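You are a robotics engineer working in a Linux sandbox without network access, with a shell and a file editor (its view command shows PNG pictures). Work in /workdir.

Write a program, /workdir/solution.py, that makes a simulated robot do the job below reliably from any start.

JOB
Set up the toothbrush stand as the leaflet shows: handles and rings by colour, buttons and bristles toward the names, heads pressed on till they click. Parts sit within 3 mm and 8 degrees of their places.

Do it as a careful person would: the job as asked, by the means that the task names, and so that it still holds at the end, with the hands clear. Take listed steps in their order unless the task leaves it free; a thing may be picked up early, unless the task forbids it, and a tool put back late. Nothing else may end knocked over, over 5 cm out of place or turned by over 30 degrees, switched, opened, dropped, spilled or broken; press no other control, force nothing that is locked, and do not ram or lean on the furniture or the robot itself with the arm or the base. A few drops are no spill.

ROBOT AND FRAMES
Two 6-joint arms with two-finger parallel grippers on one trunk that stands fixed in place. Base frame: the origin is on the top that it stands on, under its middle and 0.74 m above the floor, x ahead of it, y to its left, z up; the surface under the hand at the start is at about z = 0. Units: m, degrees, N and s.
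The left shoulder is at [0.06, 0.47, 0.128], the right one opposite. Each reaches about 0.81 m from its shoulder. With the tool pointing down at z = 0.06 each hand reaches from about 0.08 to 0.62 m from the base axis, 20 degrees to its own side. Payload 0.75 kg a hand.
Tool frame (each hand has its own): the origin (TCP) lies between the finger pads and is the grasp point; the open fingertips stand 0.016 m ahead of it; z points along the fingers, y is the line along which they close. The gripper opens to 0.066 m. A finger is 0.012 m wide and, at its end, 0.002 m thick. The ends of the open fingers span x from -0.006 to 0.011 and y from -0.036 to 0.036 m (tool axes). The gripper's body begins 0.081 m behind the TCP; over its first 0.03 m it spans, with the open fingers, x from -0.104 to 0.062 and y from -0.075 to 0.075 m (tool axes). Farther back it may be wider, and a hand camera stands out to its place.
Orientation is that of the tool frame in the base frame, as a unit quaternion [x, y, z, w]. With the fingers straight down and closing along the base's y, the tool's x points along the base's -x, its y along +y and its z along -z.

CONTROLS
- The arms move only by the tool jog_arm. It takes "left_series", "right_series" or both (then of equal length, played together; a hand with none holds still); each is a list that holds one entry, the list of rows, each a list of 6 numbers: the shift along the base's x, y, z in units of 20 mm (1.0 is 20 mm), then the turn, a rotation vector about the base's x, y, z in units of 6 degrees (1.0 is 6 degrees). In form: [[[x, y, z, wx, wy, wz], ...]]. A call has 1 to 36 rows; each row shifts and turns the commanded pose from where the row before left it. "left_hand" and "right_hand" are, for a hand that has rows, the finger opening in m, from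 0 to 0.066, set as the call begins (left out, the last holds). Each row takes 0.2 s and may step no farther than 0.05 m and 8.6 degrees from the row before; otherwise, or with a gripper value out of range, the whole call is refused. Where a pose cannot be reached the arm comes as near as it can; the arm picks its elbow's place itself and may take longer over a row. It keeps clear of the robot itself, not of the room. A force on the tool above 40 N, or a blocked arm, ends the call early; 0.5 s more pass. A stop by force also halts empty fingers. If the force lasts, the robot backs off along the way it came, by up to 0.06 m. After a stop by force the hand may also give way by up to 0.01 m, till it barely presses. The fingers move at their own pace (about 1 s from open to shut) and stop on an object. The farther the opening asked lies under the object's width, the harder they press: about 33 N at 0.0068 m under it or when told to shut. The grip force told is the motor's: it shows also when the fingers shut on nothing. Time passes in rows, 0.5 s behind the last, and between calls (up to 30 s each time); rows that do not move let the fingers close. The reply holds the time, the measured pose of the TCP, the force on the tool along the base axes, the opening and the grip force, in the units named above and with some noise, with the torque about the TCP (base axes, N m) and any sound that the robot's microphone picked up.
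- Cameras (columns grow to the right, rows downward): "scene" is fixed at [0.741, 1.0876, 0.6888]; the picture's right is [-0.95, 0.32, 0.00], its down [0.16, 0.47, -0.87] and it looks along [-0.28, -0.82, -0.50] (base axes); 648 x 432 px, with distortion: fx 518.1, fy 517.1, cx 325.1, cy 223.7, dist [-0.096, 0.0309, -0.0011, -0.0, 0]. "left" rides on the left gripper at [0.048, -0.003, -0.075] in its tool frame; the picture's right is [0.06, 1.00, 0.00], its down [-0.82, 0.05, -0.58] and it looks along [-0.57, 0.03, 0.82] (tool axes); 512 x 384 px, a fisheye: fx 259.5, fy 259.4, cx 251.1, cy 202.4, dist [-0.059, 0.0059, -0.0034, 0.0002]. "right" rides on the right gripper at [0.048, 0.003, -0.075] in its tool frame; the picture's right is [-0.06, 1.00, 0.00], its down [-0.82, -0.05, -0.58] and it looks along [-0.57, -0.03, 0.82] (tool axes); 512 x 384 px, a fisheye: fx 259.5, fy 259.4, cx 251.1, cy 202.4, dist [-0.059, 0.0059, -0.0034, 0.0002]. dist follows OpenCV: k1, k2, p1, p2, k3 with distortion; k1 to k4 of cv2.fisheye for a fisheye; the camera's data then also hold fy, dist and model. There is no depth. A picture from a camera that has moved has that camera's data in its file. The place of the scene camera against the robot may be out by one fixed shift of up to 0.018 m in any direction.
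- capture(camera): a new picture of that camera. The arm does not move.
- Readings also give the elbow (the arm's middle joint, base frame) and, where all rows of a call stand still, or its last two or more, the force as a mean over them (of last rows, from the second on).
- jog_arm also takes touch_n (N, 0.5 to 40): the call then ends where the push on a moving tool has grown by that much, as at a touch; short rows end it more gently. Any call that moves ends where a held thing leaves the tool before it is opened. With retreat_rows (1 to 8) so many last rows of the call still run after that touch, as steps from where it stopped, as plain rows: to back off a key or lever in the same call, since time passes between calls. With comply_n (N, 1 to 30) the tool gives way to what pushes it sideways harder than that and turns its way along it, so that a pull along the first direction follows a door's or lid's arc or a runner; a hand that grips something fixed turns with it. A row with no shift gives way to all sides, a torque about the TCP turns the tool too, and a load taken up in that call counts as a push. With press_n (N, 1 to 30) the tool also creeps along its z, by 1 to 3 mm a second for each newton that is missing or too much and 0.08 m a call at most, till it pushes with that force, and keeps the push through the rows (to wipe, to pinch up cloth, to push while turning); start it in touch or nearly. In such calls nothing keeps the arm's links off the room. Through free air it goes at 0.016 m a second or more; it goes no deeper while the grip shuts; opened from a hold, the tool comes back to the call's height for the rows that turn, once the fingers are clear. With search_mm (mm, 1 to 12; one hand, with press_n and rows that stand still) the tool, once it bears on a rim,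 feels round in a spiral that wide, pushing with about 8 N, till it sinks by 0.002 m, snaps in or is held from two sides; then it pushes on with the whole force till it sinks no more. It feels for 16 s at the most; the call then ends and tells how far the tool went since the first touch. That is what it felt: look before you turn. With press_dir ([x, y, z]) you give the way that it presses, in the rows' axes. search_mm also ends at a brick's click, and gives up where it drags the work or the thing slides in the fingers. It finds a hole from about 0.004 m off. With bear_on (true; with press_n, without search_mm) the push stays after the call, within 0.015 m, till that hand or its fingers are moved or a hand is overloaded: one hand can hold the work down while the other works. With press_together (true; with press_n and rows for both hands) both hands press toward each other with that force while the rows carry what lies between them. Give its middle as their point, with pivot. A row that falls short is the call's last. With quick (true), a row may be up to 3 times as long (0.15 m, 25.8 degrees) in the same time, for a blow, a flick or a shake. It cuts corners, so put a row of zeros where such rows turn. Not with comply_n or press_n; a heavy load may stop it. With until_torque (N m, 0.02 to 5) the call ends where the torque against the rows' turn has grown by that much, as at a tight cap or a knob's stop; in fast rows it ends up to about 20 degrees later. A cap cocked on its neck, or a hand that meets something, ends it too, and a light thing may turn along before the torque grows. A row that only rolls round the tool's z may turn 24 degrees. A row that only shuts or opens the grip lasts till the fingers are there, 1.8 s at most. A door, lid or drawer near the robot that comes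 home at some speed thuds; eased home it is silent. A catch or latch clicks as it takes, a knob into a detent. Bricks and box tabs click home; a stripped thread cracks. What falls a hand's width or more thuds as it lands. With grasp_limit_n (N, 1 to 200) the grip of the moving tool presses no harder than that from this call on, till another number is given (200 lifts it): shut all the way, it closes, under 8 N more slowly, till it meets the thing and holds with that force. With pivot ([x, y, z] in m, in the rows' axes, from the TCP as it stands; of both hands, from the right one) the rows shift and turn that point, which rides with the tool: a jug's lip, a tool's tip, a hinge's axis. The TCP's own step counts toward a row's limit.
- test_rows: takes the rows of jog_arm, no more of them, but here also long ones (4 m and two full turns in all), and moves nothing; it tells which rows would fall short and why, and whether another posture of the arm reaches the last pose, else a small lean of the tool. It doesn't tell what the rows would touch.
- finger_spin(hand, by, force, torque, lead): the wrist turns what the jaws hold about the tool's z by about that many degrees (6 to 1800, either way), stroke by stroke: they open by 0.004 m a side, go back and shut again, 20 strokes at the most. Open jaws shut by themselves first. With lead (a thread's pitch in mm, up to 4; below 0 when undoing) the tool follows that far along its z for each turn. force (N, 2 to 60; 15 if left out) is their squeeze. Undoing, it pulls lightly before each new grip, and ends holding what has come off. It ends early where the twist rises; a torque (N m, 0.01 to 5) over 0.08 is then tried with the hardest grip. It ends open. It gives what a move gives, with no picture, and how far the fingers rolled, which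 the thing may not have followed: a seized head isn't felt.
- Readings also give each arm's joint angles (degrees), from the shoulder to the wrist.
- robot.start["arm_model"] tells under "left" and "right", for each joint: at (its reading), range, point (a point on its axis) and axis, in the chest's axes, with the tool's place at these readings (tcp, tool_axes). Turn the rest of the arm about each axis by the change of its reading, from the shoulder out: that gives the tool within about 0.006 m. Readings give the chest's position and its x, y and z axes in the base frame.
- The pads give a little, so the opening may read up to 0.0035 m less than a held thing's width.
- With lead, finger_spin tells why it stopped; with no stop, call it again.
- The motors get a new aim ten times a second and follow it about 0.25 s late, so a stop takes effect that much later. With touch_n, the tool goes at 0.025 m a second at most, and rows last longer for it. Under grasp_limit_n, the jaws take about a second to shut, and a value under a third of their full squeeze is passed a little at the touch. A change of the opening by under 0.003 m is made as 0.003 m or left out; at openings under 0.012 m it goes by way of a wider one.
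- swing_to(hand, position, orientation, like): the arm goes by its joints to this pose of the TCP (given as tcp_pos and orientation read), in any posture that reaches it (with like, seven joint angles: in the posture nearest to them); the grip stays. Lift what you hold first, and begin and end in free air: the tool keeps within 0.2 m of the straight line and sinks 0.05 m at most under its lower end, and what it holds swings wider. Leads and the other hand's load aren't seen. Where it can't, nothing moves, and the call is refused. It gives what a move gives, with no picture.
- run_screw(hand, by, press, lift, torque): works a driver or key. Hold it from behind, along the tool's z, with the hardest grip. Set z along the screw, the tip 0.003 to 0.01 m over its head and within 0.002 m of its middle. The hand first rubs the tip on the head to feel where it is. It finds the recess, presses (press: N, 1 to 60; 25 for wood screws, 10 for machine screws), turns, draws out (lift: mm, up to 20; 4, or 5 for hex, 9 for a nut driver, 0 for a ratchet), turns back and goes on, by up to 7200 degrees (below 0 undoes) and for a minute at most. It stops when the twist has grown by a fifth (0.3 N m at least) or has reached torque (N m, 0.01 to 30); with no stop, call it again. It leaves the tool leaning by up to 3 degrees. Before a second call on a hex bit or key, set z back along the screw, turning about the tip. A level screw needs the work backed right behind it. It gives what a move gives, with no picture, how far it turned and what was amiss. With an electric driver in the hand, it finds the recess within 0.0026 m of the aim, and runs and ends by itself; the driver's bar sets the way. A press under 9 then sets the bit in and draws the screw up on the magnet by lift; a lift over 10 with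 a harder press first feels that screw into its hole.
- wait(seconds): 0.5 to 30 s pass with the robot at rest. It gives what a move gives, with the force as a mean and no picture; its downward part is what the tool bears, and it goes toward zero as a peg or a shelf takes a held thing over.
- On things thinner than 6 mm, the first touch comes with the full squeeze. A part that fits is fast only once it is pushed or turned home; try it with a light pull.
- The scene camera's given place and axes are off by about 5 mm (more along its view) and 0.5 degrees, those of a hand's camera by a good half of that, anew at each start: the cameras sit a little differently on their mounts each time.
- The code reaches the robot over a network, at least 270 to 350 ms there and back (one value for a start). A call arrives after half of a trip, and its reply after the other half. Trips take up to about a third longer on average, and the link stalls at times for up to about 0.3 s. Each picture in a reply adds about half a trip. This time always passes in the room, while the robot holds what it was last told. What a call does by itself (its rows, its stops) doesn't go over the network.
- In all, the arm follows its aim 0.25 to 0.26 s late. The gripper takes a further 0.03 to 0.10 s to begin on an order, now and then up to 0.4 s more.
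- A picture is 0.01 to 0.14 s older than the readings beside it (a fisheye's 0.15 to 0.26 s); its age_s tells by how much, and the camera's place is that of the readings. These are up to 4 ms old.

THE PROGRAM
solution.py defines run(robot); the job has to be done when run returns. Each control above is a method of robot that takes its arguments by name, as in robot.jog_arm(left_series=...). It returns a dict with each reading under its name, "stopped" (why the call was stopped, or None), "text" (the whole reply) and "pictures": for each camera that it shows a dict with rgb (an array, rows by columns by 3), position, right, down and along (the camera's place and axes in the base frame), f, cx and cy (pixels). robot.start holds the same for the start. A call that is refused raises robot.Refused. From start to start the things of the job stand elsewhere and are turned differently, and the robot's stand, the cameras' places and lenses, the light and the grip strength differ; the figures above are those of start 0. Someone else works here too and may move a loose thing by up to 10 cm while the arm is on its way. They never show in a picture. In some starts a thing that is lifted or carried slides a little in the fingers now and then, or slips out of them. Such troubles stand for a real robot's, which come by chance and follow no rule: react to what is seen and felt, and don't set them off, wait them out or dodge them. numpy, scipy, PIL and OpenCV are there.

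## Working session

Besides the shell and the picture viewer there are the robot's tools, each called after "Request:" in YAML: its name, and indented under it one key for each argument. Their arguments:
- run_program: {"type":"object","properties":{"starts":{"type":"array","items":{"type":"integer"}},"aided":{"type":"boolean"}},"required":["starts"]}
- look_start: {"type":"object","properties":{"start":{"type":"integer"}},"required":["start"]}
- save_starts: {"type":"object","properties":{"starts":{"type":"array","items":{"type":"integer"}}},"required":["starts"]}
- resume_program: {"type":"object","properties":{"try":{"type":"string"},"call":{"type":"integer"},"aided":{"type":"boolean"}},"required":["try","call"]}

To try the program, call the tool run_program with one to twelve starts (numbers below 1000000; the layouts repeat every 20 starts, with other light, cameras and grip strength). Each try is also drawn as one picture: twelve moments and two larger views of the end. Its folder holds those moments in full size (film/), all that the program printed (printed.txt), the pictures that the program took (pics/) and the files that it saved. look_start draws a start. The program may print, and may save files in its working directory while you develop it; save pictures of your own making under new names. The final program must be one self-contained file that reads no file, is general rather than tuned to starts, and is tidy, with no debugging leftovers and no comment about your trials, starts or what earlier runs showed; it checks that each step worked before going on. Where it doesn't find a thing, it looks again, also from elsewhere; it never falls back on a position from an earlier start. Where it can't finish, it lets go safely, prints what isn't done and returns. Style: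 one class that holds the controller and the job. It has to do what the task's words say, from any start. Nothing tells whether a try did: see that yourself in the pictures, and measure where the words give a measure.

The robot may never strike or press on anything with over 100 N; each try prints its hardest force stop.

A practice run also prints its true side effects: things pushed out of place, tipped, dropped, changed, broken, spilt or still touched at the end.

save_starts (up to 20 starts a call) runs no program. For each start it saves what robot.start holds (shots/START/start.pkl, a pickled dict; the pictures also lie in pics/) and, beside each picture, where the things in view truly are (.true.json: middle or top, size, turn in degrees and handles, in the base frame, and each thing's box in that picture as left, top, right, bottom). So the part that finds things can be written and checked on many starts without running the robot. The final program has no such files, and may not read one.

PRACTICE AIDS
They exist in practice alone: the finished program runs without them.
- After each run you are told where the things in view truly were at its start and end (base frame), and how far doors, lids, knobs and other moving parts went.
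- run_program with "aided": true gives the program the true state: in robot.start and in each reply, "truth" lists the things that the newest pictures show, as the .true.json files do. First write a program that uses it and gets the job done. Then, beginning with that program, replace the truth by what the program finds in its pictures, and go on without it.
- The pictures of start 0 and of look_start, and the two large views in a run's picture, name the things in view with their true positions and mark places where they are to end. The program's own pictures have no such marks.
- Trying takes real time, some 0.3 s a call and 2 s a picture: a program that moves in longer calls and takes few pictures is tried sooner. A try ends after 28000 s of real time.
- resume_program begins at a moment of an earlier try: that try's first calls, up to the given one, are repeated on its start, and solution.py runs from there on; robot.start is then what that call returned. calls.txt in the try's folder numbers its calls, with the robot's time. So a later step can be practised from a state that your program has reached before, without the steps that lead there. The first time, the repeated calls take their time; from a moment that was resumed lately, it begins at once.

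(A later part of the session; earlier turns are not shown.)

View /tmp/s.png

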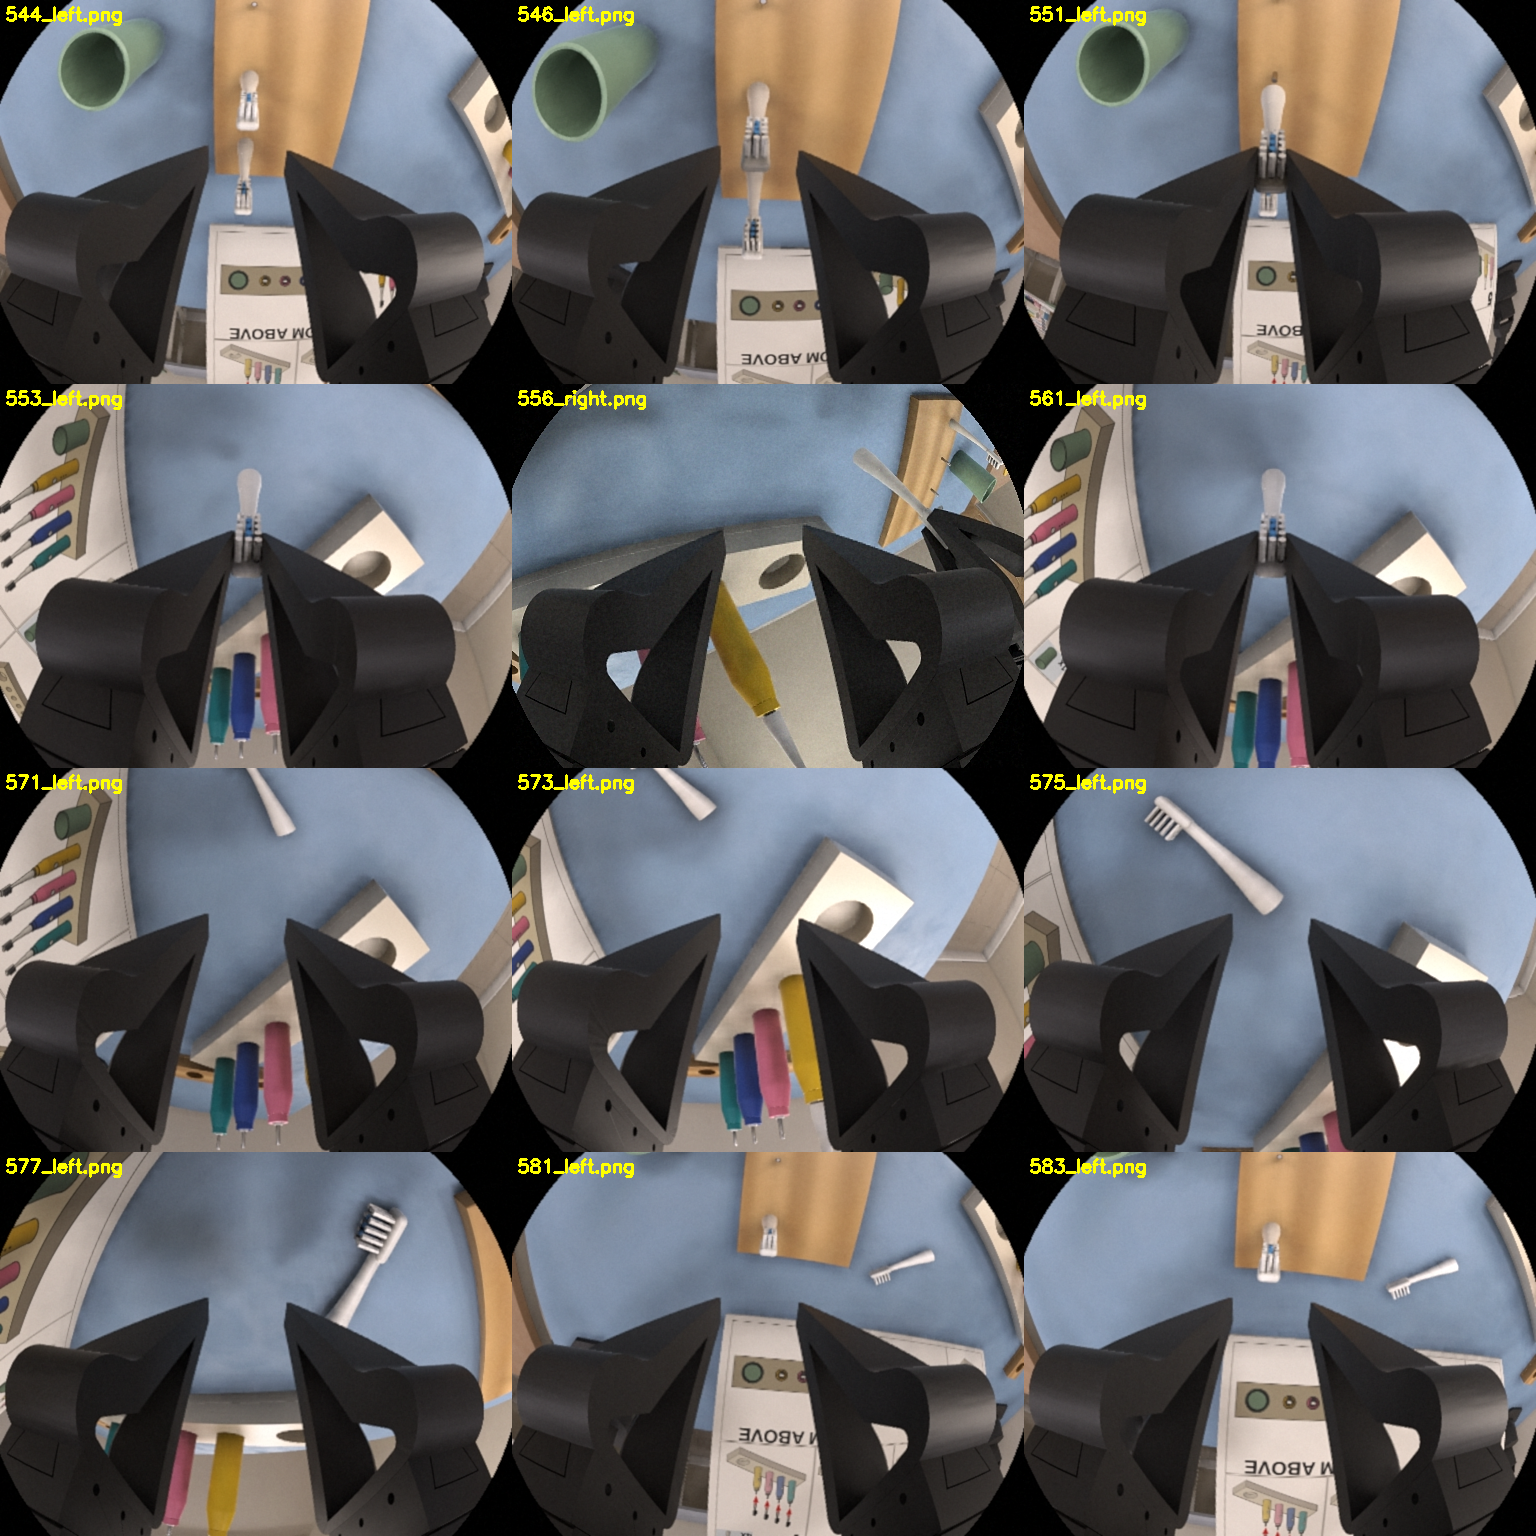

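```bash
cd /workdir; cat dev/lib.py; for d in runs/*; do s=${d##*start}; if [ -d $d/states ]; then echo -n "$d($((s%20)),$(ls $d/states | wc -l)) "; fi; done
```

```text
import os,sys,pickle,json,glob,time
import numpy as np
_src=''.join(open(f).read() for f in sorted(glob.glob('/workdir/src/*.py')))+open('/workdir/dev/aid.py').read().replace("open('trace.txt', 'w')","sys.stdout")
_f='/tmp/_sol%d.py'%(hash(_src)%1000*0+os.getpid()%4); open(_f,'w').write(_src)
exec(compile(_src,_f,'exec'))
def start_of(i): return pickle.load(open(f'/workdir/shots/{i}/start.pkl','rb'))
def truth_of(i,cams=('scene','left','right')):
    out=[]
    for c in cams:
        for t in json.load(open(f'/workdir/shots/{i}/pics/000_{c}.true.json'))['things']:
            if not any(t['name']==o['name'] and t['centre']==o['centre'] for o in out): out.append(t)
    return out
def job_of(i):
    class R: start=start_of(i); Refused=Exception
    return ToothbrushJob(R)
def save(path,img): cv2.imwrite(path,np.clip(img,0,255).astype(np.uint8)[...,::-1])
def tile(ims,c):
    h=max(i.shape[0] for i in ims); w=max(i.shape[1] for i in ims)
    ims=[np.pad(i,((0,h-i.shape[0]),(0,w-i.shape[1]),(0,0))) for i in ims]
    ims+= [np.zeros_like(ims[0])]*(-len(ims)%c)
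    return np.vstack([np.hstack(ims[k:k+c]) for k in range(0,len(ims),c)])
def label(im,s):
    im=np.ascontiguousarray(np.clip(im,0,255).astype(np.uint8)); cv2.putText(im,str(s),(3,13),0,.45,(255,255,0),1,cv2.LINE_AA); return im
def shot_view(s):
    v=Record(name=s['cam'],image=s['image'].astype(np.float32),T=s['T'],focal=s['focal'],centre=s['centre'],dist=s['dist'],fisheye=s['fisheye'])
    v.blocked=np.zeros(v.image.shape[:2],np.uint8); v.depth=v.blocked+9.; return v
def zoom(v,c,half,z,pts=()):
    x0,y0=int(c[0]-half[0]),int(c[1]-half[1])
    M=np.array([[z,0,-x0*z+(z-1)/2],[0,z,-y0*z+(z-1)/2]],float)
    im=cv2.warpAffine(np.clip(v.image,0,255).astype(np.uint8),M,(int(2*half[0]*z),int(2*half[1]*z)),flags=cv2.INTER_CUBIC)
    for uv,col in pts:
        for p in np.reshape(uv,(-1,2)):
            q=M@np.r_[p,1]
            if np.abs(q).max()<5000: cv2.circle(im,(int(q[0]*8),int(q[1]*8)),8,col,-1,cv2.LINE_AA,3)
    return im
def outline_px(v,kind,T,px=2.5):
    eye=carry(inverse(T),v.T[:3,3]); return project(v,carry(T,outline(kind,eye,px*np.linalg.norm(eye)/v.focal[0])[0]))
def rect(v,T,half,z0,z1,res,grid=.005,facing=None):
    eye=carry(inverse(T),v.T[:3,3]); b=np.arctan2(eye[1],eye[0]) if facing is None else facing; side=np.array([-np.sin(b),np.cos(b),0])
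    u=np.arange(-half,half,res); z=np.arange(z1,z0,-res)
    im=sample(v.image,project(v,carry(T,u[None,:,None]*side+z[:,None,None]*UP))); im=np.ascontiguousarray(np.clip(im*255/np.percentile(im,99.5),0,255).astype(np.uint8))
    for k in np.arange(np.ceil(z0/grid),z1/grid):
        r=int(round((z1-k*grid)/res)); im[min(r,len(im)-1),::4]=(255,0,0)
        if k%2==0: cv2.putText(im,'%d'%round(k*grid*1e3),(0,r),0,.4,(255,255,0))
    for k in np.arange(-2,3): 
        c=int(round((half+k*grid)/res))
        if 0<=c<im.shape[1]: im[::4,c]=(255,0,0)
    return im
def shots(run): return pickle.load(open(f'/workdir/runs/{run}/log.pkl','rb'))['shots']
def fake_job(s):
    """a job whose arm stands as in this shot, with exact camera"""
    job=job_of(8); h=s['cam']; a=job.arms[h]; a.q=backward(h,s['tool']); a.opening=s['opening']; a.mount=inverse(s['tool'])@s['T']
    job.arms[HANDS[h=='left']].q=PARKED; job.covariance*=1e-3; T=s['T']
    v=job.new_view(h,dict(rgb=s['image'],position=T[:3,3],right=T[:3,0],down=T[:3,1],along=T[:3,2],f=s['focal'][0],fy=s['focal'][1],cx=s['centre'][0],cy=s['centre'][1],dist=s['dist'],model='fisheye'))
    return job,v
def kind_name(n): return n.split()[-1]
RECS=sorted(glob.glob('/workdir/runs/01[46]_start*/rec.pkl'))
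def merged(lists):
    out=[]
    for L in lists:
        for t in L:
            if kind_of(t) and not any(t['name']==o['name'] and np.linalg.norm(np.subtract(t['centre'],o['centre']))<.01 for o in out): out.append(t)
    return out
def layout_truth(i):
    L=[truth_of(k) for k in (i%20,i%20+40)]
    for f in RECS:
        if int(f.split('start')[1].split('/')[0])%20==i%20: d=pickle.load(open(f,'rb')); L+=[x['truth'] for x in d['rec']]
    return merged(L)
def rec_job(f):
    d=pickle.load(open(f,'rb'))
    class R: start=d['start']; Refused=Exception
    return ToothbrushJob(R),d['rec']
def replay(job,x):
    for h,(q,o) in x['stances'].items(): job.arms[h].q,job.arms[h].opening=q,o
    return job.new_view(x['cam'],x['picture'])
LT=pickle.load(open('/workdir/dev/layouts.pkl','rb'))
def true_things(i):
    j=job_of(8); j.things=[]; from_truth(j,LT[i%20]); return j.things
def err(t,T,i):
    c=carry(T,[0,0,LENGTH.get(t.kind,0)/2]); L=[o for o in true_things(i) if o.name==t.name]
    if not L: return 'tilt %.0f at %s (no truth)'%(tilt_of(T)/DEG,c.round(3))
    o=min(L,key=lambda o:np.linalg.norm((o.T[:3,3]-c)[:2])); y=wrap(yaw_of(T)-yaw_of(o.T))
    if t.kind in('block','board'): y=wrap(2*y)/2
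    return '%.0fmm'%(np.linalg.norm((o.T[:3,3]-c)[:2])*1e3)+(' y%.0f'%(y/DEG) if t.kind not in PROFILES else ' t%.0f'%(tilt_of(T)/DEG)*int(tilt_of(T)>0))
def draw_things(job,v,z=1):
    pts=[]
    for t in job.things:
        if t.lost: continue
        if t.kind=='leaflet': pts.append((project(v,carry(t.T,np.vstack([stroke(a,b,.01)[0] for a,b in zip(LEAFLET,np.roll(LEAFLET,1,0))]))),(255,0,0)))
        else: pts.append((outline_px(v,t.kind,job.where(t),4),(255,0,0) if t.kind in SLABS else (0,255,0)))
    h,w=v.image.shape[:2]; return zoom(v,(w/2,h/2),(w/2,h/2),z,pts)
def restore(run,n):
    """job and view at picture n of a run (state as it was just after the capture)"""
    S=pickle.load(open(f'/workdir/runs/{run}/states/{n:03d}.pkl','rb'))
    job=job_of(8); job.__dict__.update(S['state']); job.views=[]; job.overhang=.04; job.setbacks=0; [setattr(t,"relay",getattr(t,"relay",None)) for t in job.things]; [setattr(t,"steady",getattr(t,"steady",0)) for t in job.things]; [setattr(a,k,getattr(a,k,[])) for a in (*job.arms.values(),job.scene) for k in ("trail","barred","blues")]; [setattr(t,k,getattr(t,k,False)) for t in job.things for k in ("excused","unsure","tries","failures")]
    for a in job.arms.values(): a.view=None
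    pic=dict(S['picture']); pic['rgb']=cv2.imdecode(pic['rgb'],1)
    v=job.new_view(S['cam'],pic); job.truth=S['truth']; return job,v
runs/017_start28(8,23) runs/017_start30(10,41) runs/018_start20(0,220) runs/018_start22(2,147) runs/018_start28(8,125) runs/018_start30(10,216) runs/019_start22(2,118) runs/019_start28(8,61) runs/020_start60(0,256) runs/020_start68(8,196) runs/022_start69(9,188) runs/022_start88(8,215) runs/023_start82(2,208) runs/023_start83(3,179) runs/023_start85(5,353) runs/023_start92(12,197) runs/024_start85(5,55) runs/024_start92(12,62) runs/025_start101(1,209) runs/025_start104(4,204) runs/025_start105(5,256) runs/025_start112(12,242) runs/026_start121(1,66) runs/026_start123(3,79) runs/026_start128(8,65) runs/026_start131(11,97) runs/027_start126(6,197) runs/027_start127(7,204) runs/027_start129(9,272) runs/027_start130(10,194) runs/028_start133(13,74) runs/028_start149(9,71) runs/029_start151(11,211) runs/029_start153(13,234) runs/029_start154(14,222) runs/029_start155(15,206) runs/029_start156(16,190) runs/029_start157(17,206) runs/030_start161(1,179) runs/030_start169(9,269) runs/030_start171(11,174) runs/030_start177(17,321) runs/030_start178(18,244) runs/030_start179(19,274) runs/031_start171(11,68) runs/032_start177(17,120) 
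```

```bash
cd /workdir && cat src/50_motion.py src/55_looking.py
```

```text
    # ------------------------------------------------------------ keeping clear

    def distances(self, hand, points, skip=(), skim=np.inf, beside=PARKED):
        """How far points are from the table, all on it and the other arm in the posture beside.

        A flat top more than skim under a point does not count.
        """
        opening = self.arms[OTHER[hand]].opening if self.arms[OTHER[hand]].load else OPEN
        balls = [POST_BALLS, np.vstack(self.robot_balls(OTHER[hand], beside, opening)) + [0, 0, 0, 0.01]]
        height = points[..., 2]
        room = np.where(height > skim, 1, height)
        for thing in self.things:
            if thing in skip or any(one.hand == hand for one in [thing] + self.bases(thing)):
                continue
            if thing.kind in SLABS:
                size = SLABS[thing.kind]
                room = np.minimum(room, np.where(height - size[2] > skim, 1, box_distance(points, thing.T, size * [0.5, 0.5, 1])))
            elif thing.kind == 'leaflet':
                room = np.minimum(room, solid_distance(points, carry(thing.T, LEAFLET_BULK)) - 0.005)
            if thing.kind in PART_BALLS or thing.kind == 'board':
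                balls.append(self.balls_of(thing))
        return np.minimum(room, ball_distance(points, np.vstack(balls)))

    def clearance(self, hand, q, opening, load=None, skip=(), grasping=False, beside=PARKED):
        """The least distance from the arm in postures q to anything else.

        load is (kind, pose in the tool's frame) of what it carries. When grasping, the fingertips
        may skim the table and the slabs.
        """
        q = np.atleast_2d(q)
        balls = tool_balls(opening)
        if load:
            balls = np.vstack([balls, np.c_[carry(load[1], PART_BALLS[load[0]][:, :3]), PART_BALLS[load[0]][:, 3]]])
        tool, (upper, fore) = carry(forward(hand, q), balls[:, :3]), arm_balls(hand, q)
        points = np.concatenate([tool, upper, fore], 1)
        radii = np.r_[balls[:, 3], np.full(points.shape[1] - len(balls), LINK_RADIUS)]
        skim = np.where(grasping & (radii < 0.007), radii - 0.002, np.inf)
        from_base = np.linalg.norm(points[..., :2] - SHOULDER[hand][:2], axis=-1)
        ends = np.minimum(points[..., 1] - self.table[0, 1], self.table[1, 1] - points[..., 1]) + self.overhang
        unseen = np.where((from_base > 0.15) & (self.ceiling > 0), points[..., 2] - self.ceiling, 1)
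        room = np.min([self.distances(hand, points, skip, skim, beside), ends, unseen], 0)
        # The robot guards against meeting itself by its own readings, and with a margin.
        read = carry(forward(hand, q - self.arms[hand].error[OFFSETS]), balls[:, :3])
        upper_arm = np.linalg.norm(tool[:, :, None] - upper[:, None], axis=-1).min(-1) - LINK_RADIUS
        foot = SHOULDER[hand] * [1, 1, 0]
        itself = np.min([upper_arm - 0.019, base_distance(read - foot) - 0.017, base_distance(tool - foot) - 0.013], 0) - balls[:, 3]
        return np.nan_to_num(np.minimum((room - radii).min(1), 2 * itself.min(1)), nan=-1)

    def ease(self, hand, q):
        """How far postures are from the joints' ends, from singular ones and from those that could not be reached."""
        barred = np.min([np.abs(q[..., :len(one)] - one).max(-1) - 8 * DEG for one in self.arms[hand].barred + [[np.inf]]], 0)
        q = q - self.arms[hand].error[OFFSETS]
        low = np.maximum(JOINT_RANGE[0] + 6 * DEG, np.array([-180, -180, 24, -180, 14, -180]) * DEG)
        high = JOINT_RANGE[1] - np.array([6, 5, 8, 6, 7, 6]) * DEG
        out = about(1, q[..., 1])[..., 0, :] @ UPPER_ARM + FOREARM * np.sin(q[..., 1] + q[..., 2])
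        return np.nan_to_num(np.min([np.minimum(q - low, high - q).min(-1), (out - 0.1) / FOREARM, barred], 0), nan=-1)

    def load_of(self, hand):
        thing = self.arms[hand].load
        return (thing.kind, thing.T) if thing else None

    def route(self, hand, goal):
        """Postures that lead from here to the posture goal through free air, or None; the way that it came is one choice."""
        arm, random, start = self.arms[hand], self.random, self.true_joints(hand)
        least_ease = min(self.ease(hand, np.array([start, goal])).min() - DEG, 0) - 2 * DEG

        def room(q):
            return self.clearance(hand, q, arm.opening, self.load_of(hand), beside=self.arms[OTHER[hand]].q)

        def through(corners):
            return np.vstack([corners[0]] + [np.linspace(a, b, int(np.linalg.norm((b - a) * SWEEP) / 0.012) + 2)[1:]
                                             for a, b in zip(corners, corners[1:])])

        def shortfall(corners):
            """How much room a way lacks; the farther from its ends, the more it needs."""
            path = through(corners)
            gone, left = np.r_[0, np.linalg.norm(np.diff(path, axis=0) * SWEEP, axis=1).cumsum()], room(path)
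            if left.min() <= min(0.006, left[0] - 0.004, left[-1] - 0.004):
                return 1
            wanted = np.minimum(np.minimum(left[0] + 0.15 * gone, left[-1] + 0.15 * (gone[-1] - gone)) - 0.003, 0.03)
            return max((wanted - left).max(), least_ease - self.ease(hand, path[1:]).min())

        def raised(q, lift, drift=0):
            T = forward(hand, q)
            back = unit((SHOULDER[hand] - T[:3, 3]) * [1, 1, 0])
            for inward in (0, 0.4, 0.8, 1.2) if lift else ():
                above = backward(hand, shifted(T, lift * (UP + drift + inward * back)))
                if self.ease(hand, above) > -3 * DEG:
                    return [above]
            return []

        def ways_out(q):
            steps = [raised(q, random.uniform(0.03, 0.18), random.normal(0, 0.4, 3) * [1, 1, 0]) for _ in range(30)]
            return sorted(steps, key=lambda step: shortfall([q] + step) - 0.3 * min(room(step)[0], 0.04) if step else 1)[:5]

        def options():
            for a, b in LIFTS:
                yield raised(start, a) + raised(goal, b)
            for n in range(2, len(arm.trail) + 1):
                yield arm.trail[::-1][:n] + raised(goal, 0.1)
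            outs, ins = ways_out(start), ways_out(goal)
            for k in range(150):
                middle = start + (goal - start) * random.uniform(0, 1, 6)
                middle[[1, 2, 4]] = random.uniform([-50, 45, 30], [15, 100, 100]) * DEG
                yield outs[k % 5] + [middle] + ins[k // 5 % 5]

        least, best = 0.012, None
        for corners in options():
            lacking = shortfall([start] + corners + [goal])
            if lacking < least:
                least, best = lacking, [start] + corners + [goal]
            if least <= 0:
                break
        if best is None:
            return None
        arm.trail = (arm.trail + best)[-16:]
        return through(best)[1:]

    # ------------------------------------------------------------ moving

    @staticmethod
    def friction(hand, q):
        """Half the band within which each joint's command may move without moving the joint."""
        return FRICTION + FRICTION_PER_LOAD * np.abs(weight_torque(hand, q))

    def send(self, hand, aims, pace=0.04, rest=2, **options):
        """Plays commanded poses as rows, no row longer than pace."""
        arm, rows = self.arms[hand], []
        for aim in aims:
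            d = gap(arm.aim, aim)
            n = int(max(np.linalg.norm(d[:3]) / pace, np.linalg.norm(d[3:]) / (8 * DEG))) + 1
            rows += [(d / n / np.array([0.02] * 3 + [6 * DEG] * 3)).tolist()] * n
            arm.aim = aim
        rows += [[0.0] * 6] * rest
        for i in range(0, len(rows), 36):
            try:
                self.take_reading(self.robot.jog_arm(**{hand + '_series': [rows[i:i + 36]]}, **options))
            except self.robot.Refused as refusal:
                self.guess_aim(hand)
                raise Setback(f'a move was refused: {refusal}')
            stopped = self.reading['stopped']
            if stopped:
                self.guess_aim(hand)
                arm.aim = self.read_pose(hand)
                self.overhang -= 0.015 * ('arm on something' in stopped and abs(self.reading[hand + '_elbow'][1]) > 0.5)
                raise Setback(f'the {hand} arm was stopped: {stopped}')
            if 'out of reach' in self.reading['text']:
                arm.barred += [self.posture_for(hand, arm.aim)] * (len(rows) > rest)
                self.guess_aim(hand)
                raise Setback(f'the {hand} arm fell short')
            if self.has_dropped(hand):
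                raise Setback(f'the {arm.load.name} slipped out')

    def guess_aim(self, hand):
        """Takes the commanded pose to be the one that holds the arm where it is, and learns its lag anew."""
        arm = self.arms[hand]
        arm.aim = forward(hand, arm.q - SAG * weight_torque(hand, arm.q))
        arm.lag, arm.doubt = np.tile([0.0, 1.0], (6, 1)), np.tile(np.diag([DEG ** 2, 0.3 ** 2]), (6, 1, 1))

    def has_dropped(self, hand):
        arm = self.arms[hand]
        return bool(arm.load) and (arm.opening < 0.003 or 'left the tool' in str(self.reading['stopped']))

    def follow(self, hand, path, pace=0.04, touching=False, push=np.zeros(6), **options):
        """Leads the joints along true postures, making up for their sag and their friction.

        push holds further torques for the joints. Unless the tool is touching something, what the
        joints then fall short by is learnt for the next move.
        """
        arm = self.arms[hand]
        before = last = arm.q
        way, aims = np.zeros(6), []
        for true in path:
            q = true - self.joint_error(hand, true)
            moving = np.abs(q - last) > 0.02 * DEG
            way, last = np.where(moving, np.sign(q - last), way), np.where(moving, q, last)
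            friction = self.friction(hand, q)
            lead = arm.lag[:, 0] + arm.lag[:, 1] * friction * way + SAG * (push - weight_torque(hand, q))
            aims.append(forward(hand, q + lead))
        self.send(hand, aims, pace, **options)
        if not touching:
            short, moved = q - arm.q, arm.q - before
            if np.abs(short).max() > 8 * DEG:
                self.guess_aim(hand)
                raise Setback(f'the {hand} arm did not arrive')
            slipped = np.sign(moved) * ((way == 0) & (np.abs(moved) > 0.3 * DEG))
            slope = np.c_[np.abs(way + slipped), friction * (way + slipped)]
            arm.doubt += np.diag([0.012 * np.abs(moved).max() + 0.03 * DEG, 0.02]) ** 2
            spread = np.einsum('jab,jb->ja', arm.doubt, slope)
            gain = spread / ((spread * slope).sum(1) + self.scatter(hand, q) ** 2)[:, None]
            arm.lag = arm.lag + gain * (short - arm.lag[:, 1] * friction * slipped)[:, None]
            arm.doubt -= gain[:, :, None] * spread[:, None]

    def scatter(self, hand, q):
        """How far from its aim each joint comes to rest by chance."""
        return 0.08 * DEG + 0.2 * self.friction(hand, q)

    def posture_for(self, hand, T):
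        """The true posture near the present one that puts the tool at T."""
        return joints_near(hand, nudged(T, -self.arms[hand].error[WANDER]), self.true_joints(hand))

    def line(self, hand, T, point=PAD, step=0.004, force=0.0, **options):
        """Moves the tool straight to T, there to push down with the given force.

        Each joint that moves adds scatter, so those that would help less than that in bringing the
        given point of the tool to its place are held still.
        """
        here, start = self.tool(hand), self.true_joints(hand)
        d = gap(here, T)
        n = int(max(np.linalg.norm(d[:3]) / step, np.linalg.norm(d[3:]) / (2 * DEG))) + 1
        parts = np.r_[0.1, np.arange(1, n + 1)] / n if n > 1 else np.ones(1)
        path = np.array([self.posture_for(hand, nudged(here, d * part)) for part in parts])
        J = lever(T[:3, :3] @ point) @ jacobian(hand, path[-1])
        matters = J * np.array([1, 1, 0.3, 0.03, 0.03, 0.02])[:, None]
        noise = np.square(matters * self.scatter(hand, start)).sum(0)
        options_of_joints = []
        for used in JOINT_SETS:
            change = (start - path[-1]) * ~used
            change[used] = np.linalg.lstsq(matters[:, used], -matters @ change, rcond=None)[0]
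            options_of_joints.append((np.square(matters @ change).sum() + noise[used].sum(), used, change))
        _, used, change = min(options_of_joints, key=lambda option: option[0])
        path = np.where(used, path + parts[:, None] * change, start)
        self.follow(hand, path, push=-force * J[2], **options)

    def miss(self, hand, T, point=PAD):
        """How far the given point of the tool is from where it is at pose T."""
        return carry(self.tool(hand), point) - carry(T, point)

    def settle(self, hand, T, point=PAD, tolerance=0.0004, tries=4):
        """Brings the tool to T, till the given point of it is over its place within tolerance."""
        arm = self.arms[hand]
        lag, held_up = arm.lag, True
        for attempt in range(tries):
            off = np.linalg.norm(self.miss(hand, T, point) * [1, 1, 0.3])
            if off < tolerance * (1 + attempt / tries) and np.linalg.norm(gap(self.tool(hand), T)[3:]) < 1.5 * DEG:
                return
            self.line(hand, T, point)
            held_up &= self.miss(hand, T, point)[2] > 0.004
        if held_up:
            arm.lag = lag
            arm.barred += [self.posture_for(hand, T)] * (not arm.load)
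            raise Setback(f'something is in the {hand} hand\'s way')

    def travel(self, hand, T):
        goal = backward(hand, T)
        if self.ease(hand, goal) < -4.5 * DEG:
            raise Setback(f'out of the {hand} arm\'s reach')
        self.go_to_posture(hand, goal)

    def go_to_posture(self, hand, goal):
        path = self.route(hand, goal)
        if path is None:
            self.arms[hand].barred += [goal[:3]] * (goal is not PARKED)
            raise Setback(f'no free way for the {hand} arm')
        self.go_along(hand, path)

    def go_along(self, hand, path):
        load = self.arms[hand].load
        if load and load.kind == 'head':
            load.unsure = True
        keep = np.unique(np.r_[np.arange(1, len(path), 2), len(path) - 2, len(path) - 1].clip(0))
        self.follow(hand, path[keep], rest=3)

    def fingers(self, hand, opening, force=200):
        self.send(hand, [], rest=6, grasp_limit_n=force, **{hand + '_hand': float(np.clip(opening, 0, OPEN))})

    # ------------------------------------------------------------ choosing where to look from

    def beside(self, hand):
        """The posture of the other arm while this one looks: it makes way unless it holds something."""
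        other = self.arms[OTHER[hand]]
        return other.q if other.load else PARKED

    def sight(self, hand, cameras, points, skip=()):
        """Which of the points the hand's camera would see from each of these poses."""
        view = self.arms[hand].view
        self.aim_view(view)
        mask, load = self.hand_mask(view, self.arms[hand].opening), self.load_of(hand)
        if load:
            balls = PART_BALLS[load[0]]
            self.draw_balls(mask, view, np.c_[carry(view.T @ inverse(self.mount(hand)) @ load[1], balls[:, :3]), balls[:, 3]])
        clear = cv2.erode(1 - mask.astype(np.float32), np.ones((25, 25)), borderValue=0)
        seen = sample(clear, pixels(view, carry(inverse(cameras), points))) > 0.5
        i, j = np.nonzero(seen)
        toward = cameras[i, :3, 3] - points[j]
        far, gone = np.linalg.norm(toward, axis=1), np.full(len(i), 0.004)
        for _ in range(12 if len(i) else 0):
            room = self.distances(hand, points[j] + toward * (gone / far)[:, None], skip, beside=self.beside(hand))
            seen[i, j] &= room > 0
            gone = np.minimum(gone + np.maximum(room, 0.006), far)
        return seen

    def viewpoints(self, hand, points, span, near=None, views=(), skip=(), normals=None):
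        """The best postures from which the camera sees the points, and otherwise than in views.

        They are close to the posture near, if one is given, and face the points' normals, if they have any.
        """
        n, random, mount = 4500, self.random, self.mount(hand)
        home = self.true_joints(hand) if near is None else near
        R = hand_axes(random.uniform(-np.pi, np.pi, n), random.uniform(-35, 65, n) * DEG) @ about(0, random.normal(0, 0.2, n))
        R[::4] = Rotation.from_rotvec(random.normal(0, 0.2, (len(R[::4]), 3))).as_matrix() @ forward(hand, home)[:3, :3]
        ray = unit(np.c_[random.uniform(-0.5, 0.5, n), random.uniform(-0.55, -0.15, n), np.ones(n)]) @ mount[:3, :3].T
        reach = np.einsum('nij,nj->ni', R, mount[:3, 3] + ray * random.uniform(*span, (n, 1)))
        aimed = random.integers(len(points), size=n)
        tools = pose(points[aimed] - reach, R)
        cameras, q = tools @ mount, backward(hand, tools)
        toward = cameras[:, None, :3, 3] - points
        worth = np.exp(-(0.3 if near is None else 1) * np.linalg.norm((q - home) * [1, 1, 1, 0.6, 0.6, 0.3], axis=1))
        worth = worth[:, None] / (0.1 + np.linalg.norm(toward, axis=-1))
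        toward = unit(toward)
        if normals is not None:
            worth = worth * np.clip((toward * normals).sum(-1) - 0.6, 0, 0.35)
        for view in views:
            shown = sample(1 - view.blocked.astype(np.float32), project(view, points)) > 0.5
            worth = worth * (1 - 0.8 * shown * np.maximum((toward * unit(view.T[:3, 3] - points)).sum(-1), 0) ** 4)
        order = np.flatnonzero((self.ease(hand, q) > 0) & (worth.sum(1) > 0))
        order = order[np.argsort(-worth[order].sum(1) * random.uniform(0.4, 1, len(order)))][:400]
        if len(order):
            room = self.clearance(hand, q[order], self.arms[hand].opening, self.load_of(hand), beside=self.beside(hand))
            order = order[room > 0.02][:60]
        if not len(order):
            return []
        worth = (worth[order] * self.sight(hand, cameras[order], points, skip)).sum(1)
        return q[order[np.argsort(-worth)[:min(3, (worth > 0).sum())]]]

    def look(self, hand, points, span, **wishes):
        """Goes to a good viewpoint and takes a picture; None where there is none."""
        for q in self.viewpoints(hand, points, span, **wishes):
            if self.beside(hand) is PARKED:
                self.park(OTHER[hand])
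            path = self.route(hand, q)
            if path is not None:
                self.go_along(hand, path)
                return self.capture(hand)
        return None

    def park(self, hand):
        if np.abs(self.true_joints(hand) - PARKED).max() > 5 * DEG:
            self.go_to_posture(hand, PARKED)

    def rise(self, hand, height):
        """Lifts the tool straight up to this height, leaning it outward as far as its reach asks."""
        tool = self.tool(hand)
        axis = np.cross(unit((tool[:3, 3] - SHOULDER[hand]) * [1, 1, 0]), UP)
        lifted = [nudged(tool, np.r_[max(height - tool[2, 3], 0) * UP, axis * lean]) for lean in np.arange(0, 50, 5) * DEG]
        ease = self.ease(hand, backward(hand, np.array(lifted)))
        self.line(hand, lifted[np.minimum(ease, 0).argmax()], step=0.02)

    def table_points(self, spacing, margin=0.03):
        x, y = (np.arange(low + margin, high - margin, spacing) for low, high in self.table.T)
        return np.stack(np.meshgrid(x, y, [0.015]), -1).reshape(-1, 3)
```

```bash
cd /workdir && cat dev/aid.py dev/trace.py dev/resume.py; sed -n 1,125p src/20_shapes.py
```

```text
# ================= development only =================
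import pickle, sys, time
np.set_printoptions(precision=4, suppress=True, linewidth=170)
class Tap:
    def __init__(s, robot):
        s.r = robot; s.start = robot.start; s.Refused = robot.Refused; s.log = []; s.truth = {}; s.note(robot.start); s.tag = ''
        if len(s.start.get('pictures') or {}) < 3:
            s.start = dict(robot.wait(seconds=.5)); s.start['pictures'] = {}; s.start['truth'] = []
            for c in ('scene', 'left', 'right'):
                r = robot.capture(camera=c); s.start['pictures'][c] = r['pictures'][c]
                s.start['truth'] += [t for t in r.get('truth', []) if not any(o['name'] == t['name'] and o['centre'] == t['centre'] for o in s.start['truth'])]
    def note(s, r):
        s.last_truth = r.get('truth', [])
    def __getattr__(s, name):
        def f(**kw):
            r = getattr(s.r, name)(**kw); s.log.append((name, kw, {k: v for k, v in r.items() if k != 'pictures'}, s.tag))
            if 'truth' in r: s.note(r)
            if name == 'capture': s.picture = r['pictures'][kw['camera']]
            if name == 'jog_arm':
                extra = [l for l in r['text'].split('\n') if not l.startswith(('clock', 'left_', 'right_', 'chest', 'left joints allow', 'right joints allow', 'stops so far', 'hardest press'))]
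                if extra: LOG('   TEXT', len(s.log), extra)
            return r
        return f
_logf = open('trace.txt', 'w')
def LOG(*a):
    print(*a, file=_logf, flush=True)
KIND = {'stand': 'stand', 'handle block': 'block', 'peg board': 'board', 'leaflet': 'leaflet', 'brush handle': 'handle', 'marker ring': 'ring', 'brush head': 'head', 'rinse cup': 'cup'}
def kind_of(t):
    return next((v for k, v in KIND.items() if t['name'].endswith(k)), None)
def from_truth(job, truth):
    for t in truth:
        k = kind_of(t)
        if not k: continue
        c = np.array(t['centre']); c[2] = t['foot_top_z'][0]; T = upright(c, t['yaw'] * DEG)
        if k == 'head': T = T @ pose([0, 0.0025, 0])
        job.reset(job.new_thing(k, t['name'].split()[0] if k in ('handle', 'ring') else None), T, [.0005, .0005, .0001, .001, .001, .006])
    kinds = [t.kind for t in job.things]
    if 'block' not in kinds:
        H = [t for t in job.things if t.kind == 'handle']; P = np.array([t.T[:3, 3] for t in H]); d = np.linalg.svd(P - P.mean(0))[2][0]
        job.reset(job.new_thing('block'), upright(P.mean(0) * [1, 1, 0], np.arctan2(d[1], d[0]) + np.pi / 2), [.002] * 6)
    if 'board' not in kinds:
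        H = [t for t in job.things if t.kind == 'head']; P = np.array([t.T[:3, 3] for t in H])
        job.reset(job.new_thing('board'), upright(P.mean(0) * [1, 1, 0], yaw_of(H[0].T)) @ pose([-0.028, 0, 0]), [.002] * 6)
def tr(job, name, near=None):
    L = [t for t in job.robot.last_truth if name in t['name']]
    if near is not None: L = sorted(L, key=lambda t: np.linalg.norm(np.array(t['centre']) - near))[:1]
    return [(t['centre'], t['yaw'], t['tilt'], t['foot_top_z']) for t in L]
MM = np.array([1e3, 1e3, 1e3, 57.3, 57.3, 57.3])


# ---- dev: tracing of the whole job
import functools, traceback, os, copy
def _truth_for(job, thing):
    L = [t for t in job.robot.last_truth if kind_of(t) == thing.kind and (thing.kind not in ('handle', 'ring') or t['name'].startswith(thing.hue))]
    c = carry(job.where(thing), [0, 0, LENGTH.get(thing.kind, 0) / 2])
    return min(L, key=lambda t: np.linalg.norm(np.array(t['centre']) - c), default=None), c
def _err(job, thing):
    t, c = _truth_for(job, thing); T = job.where(thing)
    if not t: return ''
    if thing.kind == 'head': c = carry(T, [0, -.0025, .04])
    if thing.kind in SLABS: c = carry(T, [0, 0, SLABS[thing.kind][2] / 2])
    if thing.kind == 'handle': c = carry(T, [0, 0, .074])
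    if thing.kind == 'leaflet': c = c + .133 * UP
    s = 'e%s' % ((c - t['centre']) * 1e3).round().astype(int).tolist()
    if thing.kind in FACED + ('stand',): s += 'y%.0f' % (wrap(yaw_of(T) - t['yaw'] * DEG) / DEG)
    if t['tilt'] > 1 or tilt_of(T) > 2 * DEG: s += 't%.0f/%d' % (tilt_of(T) / DEG, t['tilt'])
    return s.replace(' ', '')
def _short(job, t): return (t.hue[0] if t.kind in ('handle', 'ring') else '') + t.kind[:4] + (str(job.heads.index(t)) if t.kind == 'head' else '') + '*' * bool(t.hand)
def _arg(job, a):
    if isinstance(a, str): return a
    if isinstance(a, Record) and hasattr(a, 'kind'): return _short(job, a)
    return ''
def _wrap(name, after=None):
    inner = getattr(ToothbrushJob, name)
    def f(job, *a, **k):
        if not after: LOG('%d [%ds] %s' % (len(job.robot.log), time.time() - _T0, name), *[_arg(job, x) for x in a])
        r = inner(job, *a, **k)
        if after: after(job, r, *a, **k)
        return r
    setattr(ToothbrushJob, name, f)
_T0 = time.time(); _N = [0]
for _n in ('survey', 'calibrate', 'bring', 'study', 'pick', 'let_go', 'set_down', 'fit_in', 'feel_in', 'press_home', 'recover', 'put_aside', 'confirm'): _wrap(_n)
def _plan(job, p, part, *a, **k):
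    LOG('   plan', _short(job, part), p.hand, 'final' if p.final else 'perch' if p.seated else 'relay %s' % p.target[:2, 3].round(3), 'pitch', round(np.arccos(np.clip(-p.G[2, 2], -1, 1)) / DEG * (-1 if p.G[2, 0] > 0 else 1)), 'w', p.width, 'worth %.2f' % p.worth)
_wrap('plan', _plan)
_wrap('find', lambda job, r, t, views, *a: LOG('   find', _short(job, t), r, len(views), 'score %.2f' % job._score, t.T[:3, 3].round(3), _err(job, t) if r else ''))
_wrap('search', lambda job, r, *a: setattr(job, '_score', r[1]))
def _facing(job, r, view, t, miss, spread): job._faces.append('%s:%+.0f~%.1f%s' % (_short(job, t), miss / DEG, spread / DEG, '' if r else '!'))
_wrap('take_facing', _facing)
_wrap('face_head', lambda job, r, views, h: LOG('   face_head %.2f' % r, _err(job, h)))
def _snap(job, camera):
    _N[0] += 1; os.makedirs('states', exist_ok=True)
    arms = {h: Record(**{k: v for k, v in vars(a).items() if k != 'view'}) for h, a in job.arms.items()}
    S = {k: v for k, v in vars(job).items() if k not in ('robot', 'views', 'arms', 'reading')}; S['arms'] = arms; S['reading'] = {k: v for k, v in job.reading.items() if k != 'pictures'}
    pic = dict(job.robot.picture); pic['rgb'] = cv2.imencode('.png', np.asarray(pic['rgb']))[1]
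    pickle.dump(dict(state=S, cam=camera, picture=pic, truth=job.robot.last_truth, call=len(job.robot.log)), open('states/%03d.pkl' % _N[0], 'wb'))
_wrap('capture', lambda job, v, camera: _snap(job, camera))
_track = ToothbrushJob.track
def _tracked(job, view, *wanted):
    job._faces = []
    for t in job.things: t.report = (); t.slid = None
    try: _track(job, view, *wanted)
    finally:
        out = []
        for t in job.things:
            if t.verdict != HIDDEN or t in wanted or t.hand:
                main = t in wanted or t.hand or t.kind == 'stand' or t.verdict == GONE
                rep = ','.join('%.2f' % x if i < 3 else '%d' % x for i, x in enumerate(t.report))
                out.append('%s:%s' % (_short(job, t), t.verdict[0].upper()) + ('(%s)%s' % (rep, _err(job, t)) if main else '') + ('q%.2f/%.2f' % t.slid if t.slid else ''))
        LOG('   #%d %s' % (_N[0], view.name[0]), *out, *job._faces)
ToothbrushJob.track = _tracked
def _line(job, r, hand, T, point=PAD, step=0, force=0, touching=False, **k):
    part = job.arms[hand].load
    if touching and part and job.offset(part)[0] < .01:
        o = job.offset(part); LOG('      %d touch F%d aside %s above %.1f lean %.1f yaw %.1f miss %s' % (len(job.robot.log), force, (job.aside(part)[:2] * 1e3).round(1), o[1] * 1e3, o[2] / DEG, o[3] / DEG, (job.miss(hand, T, point) * 1e3).round(1)), job.reading[hand + '_ft_force'], job.reading[hand + '_gripper_width'])
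_wrap('line', _line)
_wrap('fingers', lambda job, r, hand, w, *a: w == 0 and LOG('   shut', job.arms[hand].opening, job.reading[hand + '_finger_force']))
_study = ToothbrushJob.study
def _studied(job, part):
    _study(job, part); LOG('   in_place', _short(job, part), job.in_place(part), (np.array(job.offset(part)) * [1e3, 1e3, 57.3, 57.3]).round(1), part.facing, _err(job, part))
ToothbrushJob.study = _studied
class Abort(BaseException): pass
_SB = []
def _note(job, e):
    LOG('SETBACK', len(job.robot.log), e); _SB.append(str(e)[:40])
    if not isinstance(e, Setback): LOG(traceback.format_exc()); _SB.append('EXC')
    if len(_SB) > MAX_SETBACKS: raise Abort
ToothbrushJob.note = _note
MAX_SETBACKS = 16
def run(robot):
    robot = Tap(robot); job = ToothbrushJob(robot); job._faces = []
    try: job.do_job()
    except Abort: print('aborted')
    except Exception:
        LOG(traceback.format_exc()); print(traceback.format_exc()[-300:])
    LOG('END', len(robot.log), _N[0], '%ds' % (time.time() - _T0)); print(len(robot.log), _N[0], '%ds' % (time.time() - _T0), _SB[:6])
    pickle.dump(robot.log, open('log.pkl', 'wb'))
def _resume(self):
    import glob
    found = [pickle.load(open(f'/workdir/runs/{r}/states/{n:03d}.pkl', 'rb')) for r, n in MOMENTS]
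    S = min(found, key=lambda S: abs(S['state']['reading']['clock'] - self.reading['clock']))
    reading = self.reading; self.__dict__.update(S['state']); self.views = []; self.reading = reading
    for t in self.things:
        for k, v in dict(failures=0, relay=None).items(): setattr(t, k, getattr(t, k, v))
    for hand in HANDS: self.arms[hand].view = None
    for hand in HANDS: self.capture(hand)
    self.views = []
    parts = sorted(self.handles, key=lambda h: 0) + self.rings + self.heads + [self.cup]
    SCRIPT(self, parts)
    for part in parts:
        if not self.in_place(part): print('Not done:', part.name)
def SCRIPT(self, parts):
    self.assemble(parts)
    for handle in self.handles: self.persist(self.inspect, handle)
    self.assemble(parts)
ToothbrushJob.do_job = _resume


# ---------------------------------------------------------------- the parts
# A part's frame has its origin in the middle of its foot and z along its axis.
# Buttons, bristles and the names on the stand face its -y.

COLOURS = ('teal', 'blue', 'pink', 'yellow')
HOLE_X = np.array([-0.125, -0.070, -0.015, 0.040, 0.112])
HOLE_RADIUS = np.array([0.0144, 0.0144, 0.0144, 0.0144, 0.0244])
HOLE_FLOOR = 0.010
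SLABS = {'stand': np.array([0.32, 0.08, 0.03]), 'block': np.array([0.056, 0.25, 0.024]),
         'board': np.array([0.11, 0.25, 0.012])}
SHOULDER_Z = 0.118
SHAFT_TOP = 0.148
BUTTON_Z = 0.081
RING_HEIGHT = 0.008
HEAD_SEAT = 0.1285

# Profiles (radius, height) of the round parts, walked with the material on the left.
PROFILES = {kind: np.array(profile) / 1000 for kind, profile in {
    'handle': [[0, 0], [14, 0], [14, 97.7], [9.55, 117.8], [4.75, 117.8], [4.75, 125.8], [1.9, 125.8], [1.9, 146.8],
               [1.1, 148], [0, 148]],
    'ring': [[5.9, 0], [9, 0], [9, 8], [5.9, 8], [5.9, 0]],
    'head': [[0, 0], [6.55, 0], [6.55, 6.3], [3.25, 41], [2.83, 56], [0, 56]],
    'cup': [[0, 0], [24, 0], [24, 28], [27, 73.4], [25.7, 75], [24, 73.8], [21.5, 4], [0, 4]]}.items()}
# The plate and the bristles of a head, as boxes with rounded edges: middle, half size, rounding.
BRUSH = [(np.array([0, 0, 68]) / 1000, np.array([5.45, 2.7, 12]) / 1000, 0.0016),
         (np.array([0, -6.5, 68]) / 1000, np.array([4.7, 5, 10.35]) / 1000, 0.0005)]

# Edges of a finger that stand out in the hand camera; y counts outward from half the opening.
FINGER_EDGES = np.array([[[7.0, 0, 15.5], [-0.3, 0, 15.5]], [[-2.3, 0.2, 13.5], [-25.1, 6.6, -48.6]],
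                         [[9.0, 3.6, 11.9], [16.4, 19.9, -25.5]]]) / 1000
FINGER_HULLS = [np.array(hull) / 1000 for hull in (
    [[8.3, 0, 15.5], [-1.6, 0, 15.5], [8.3, 2, 15.5], [-30, 7.5, -60], [19, 26, -39], [19, 6, -42], [-20, 35, -60]],
    [[19, 6, -42], [29, 7, -50], [29, 24, -50], [19, 30, -40], [29, 7, -60], [29, 40, -66], [-22, 8, -64],
     [-22, 8, -80], [29, 7, -80], [29, 45, -80]])]
PAD = np.array([0.0033, 0.0, 0.0155])


def stroke(a, b, step):
    """Points about a step apart along a straight edge, with its direction."""
    a, b = np.asarray(a, float), np.asarray(b, float)
    n = int(np.clip(np.linalg.norm(b - a) / step, 2, 40))
    return a + (b - a) * ((np.arange(n) + 0.5) / n)[:, None], np.tile(unit(b - a), (n, 1))


def hoop(radius, z, step):
    """Points about a step apart round a circle on the z axis, with their radial directions."""
    n = int(np.clip(2 * np.pi * radius / step, 10, 48))
    a = (np.arange(n) + 0.5) * 2 * np.pi / n
    radial = np.c_[np.cos(a), np.sin(a), 0 * a]
    return radius * radial + z * UP, radial


def gather(pieces):
    """Joins (points, directions, outward directions, kind of edge) into one outline."""
    if not pieces:
        return np.zeros((0, 3)), np.zeros((0, 3)), np.zeros((0, 3)), np.zeros(0)
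    return tuple(np.concatenate([np.broadcast_to(p[i], p[0].shape if i < 3 else len(p[0])) for p in pieces])
                 for i in range(4))


def inside_profile(profile, points):
    """Whether points lie within the round part with this profile."""
    r, z = np.hypot(points[..., 0], points[..., 1]), points[..., 2]
    inside = np.zeros(r.shape, bool)
    for (r0, z0), (r1, z1) in zip(profile[:-1], profile[1:]):
        if z0 != z1:
            inside ^= ((z0 > z) != (z1 > z)) & (r < r0 + (z - z0) * (r1 - r0) / (z1 - z0))
    return inside


def round_outline(profile, eye, step, creases=()):
    """The outline of a round part seen from eye: kind 1 for its silhouette, 0 for a crease."""
    edge = np.diff(profile, axis=0)
    normals = unit(np.c_[edge[:, 1], -edge[:, 0]])
    distance, bearing = max(np.hypot(eye[0], eye[1]), 1e-6), np.arctan2(eye[1], eye[0])
    pieces = []
    for i, (nr, nz) in enumerate(normals):
        (r0, z0), (r1, z1) = profile[i], profile[i + 1]
        grazing = (nr * r0 - nz * (eye[2] - z0)) / (nr * distance) if nr > 0.5 else 2
        for side in (-1, 1) if abs(grazing) < 0.97 else ():
            radial = about(2, bearing + side * np.arccos(grazing))[:, 0]
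            pieces.append(stroke(r0 * radial + z0 * UP, r1 * radial + z1 * UP, step) + (nr * radial + nz * UP, 1))
        if r0 == 0:
            continue
        points, radial = hoop(r0, z0, step)
        faces = [n[0] * radial + n[1] * UP for n in (normals[i - 1], normals[i])]
        seen = [(face * unit(eye - points)).sum(1) > 0 for face in faces]
        convex = edge[i - 1, 0] * edge[i, 1] - edge[i - 1, 1] * edge[i, 0] > 0
        for kind, keep in ((1, (seen[0] != seen[1]) & convex), (0, seen[0] & seen[1] & (i in creases))):
            pieces.append((points[keep], np.cross(UP, radial[keep]), (faces[0] + faces[1])[keep], kind))
    return pieces


def box_outline(middle, half, rounding, eye, step):
    """The silhouette of a box with rounded edges."""
    core, pieces = half - rounding, []
    for i, j, k in ((0, 1, 2), (1, 2, 0), (2, 0, 1)):
        for sj, sk in ((-1, -1), (-1, 1), (1, -1), (1, 1)):
            along, out_j, out_k = np.eye(3)[[i, j, k]] * [[1], [sj], [sk]]
            centre = middle + core * (out_j + out_k)
            if ((eye - centre) @ out_j > 0) != ((eye - centre) @ out_k > 0):
                outward = unit(np.cross(along, eye - centre))
                outward *= np.sign(outward @ (out_j + out_k))
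                centre = centre + rounding * outward
                pieces.append(stroke(centre - core * along, centre + core * along, step) + (outward, 1))
    return pieces


def inside_part(kind, points):
    inside = inside_profile(PROFILES[kind], points)
    for middle, half, rounding in BRUSH if kind == 'head' else ():
        inside |= np.linalg.norm(np.maximum(np.abs(points - middle) - half + rounding, 0), axis=-1) < rounding
    return inside


def slab_outline(kind, eye, step):
    """The edges of a slab's top that show against the table, and the rims of the stand's holes."""
    size = SLABS[kind]
    corners = np.array([[-1, -1], [1, -1], [1, 1], [-1, 1]]) * size[:2] / 2
    pieces = []
    for a, b in zip(corners, np.roll(corners, -1, 0)):
        outward = np.r_[unit(a + b), 0]
        facing = outward @ (eye - np.r_[a, 0]) > 0
```

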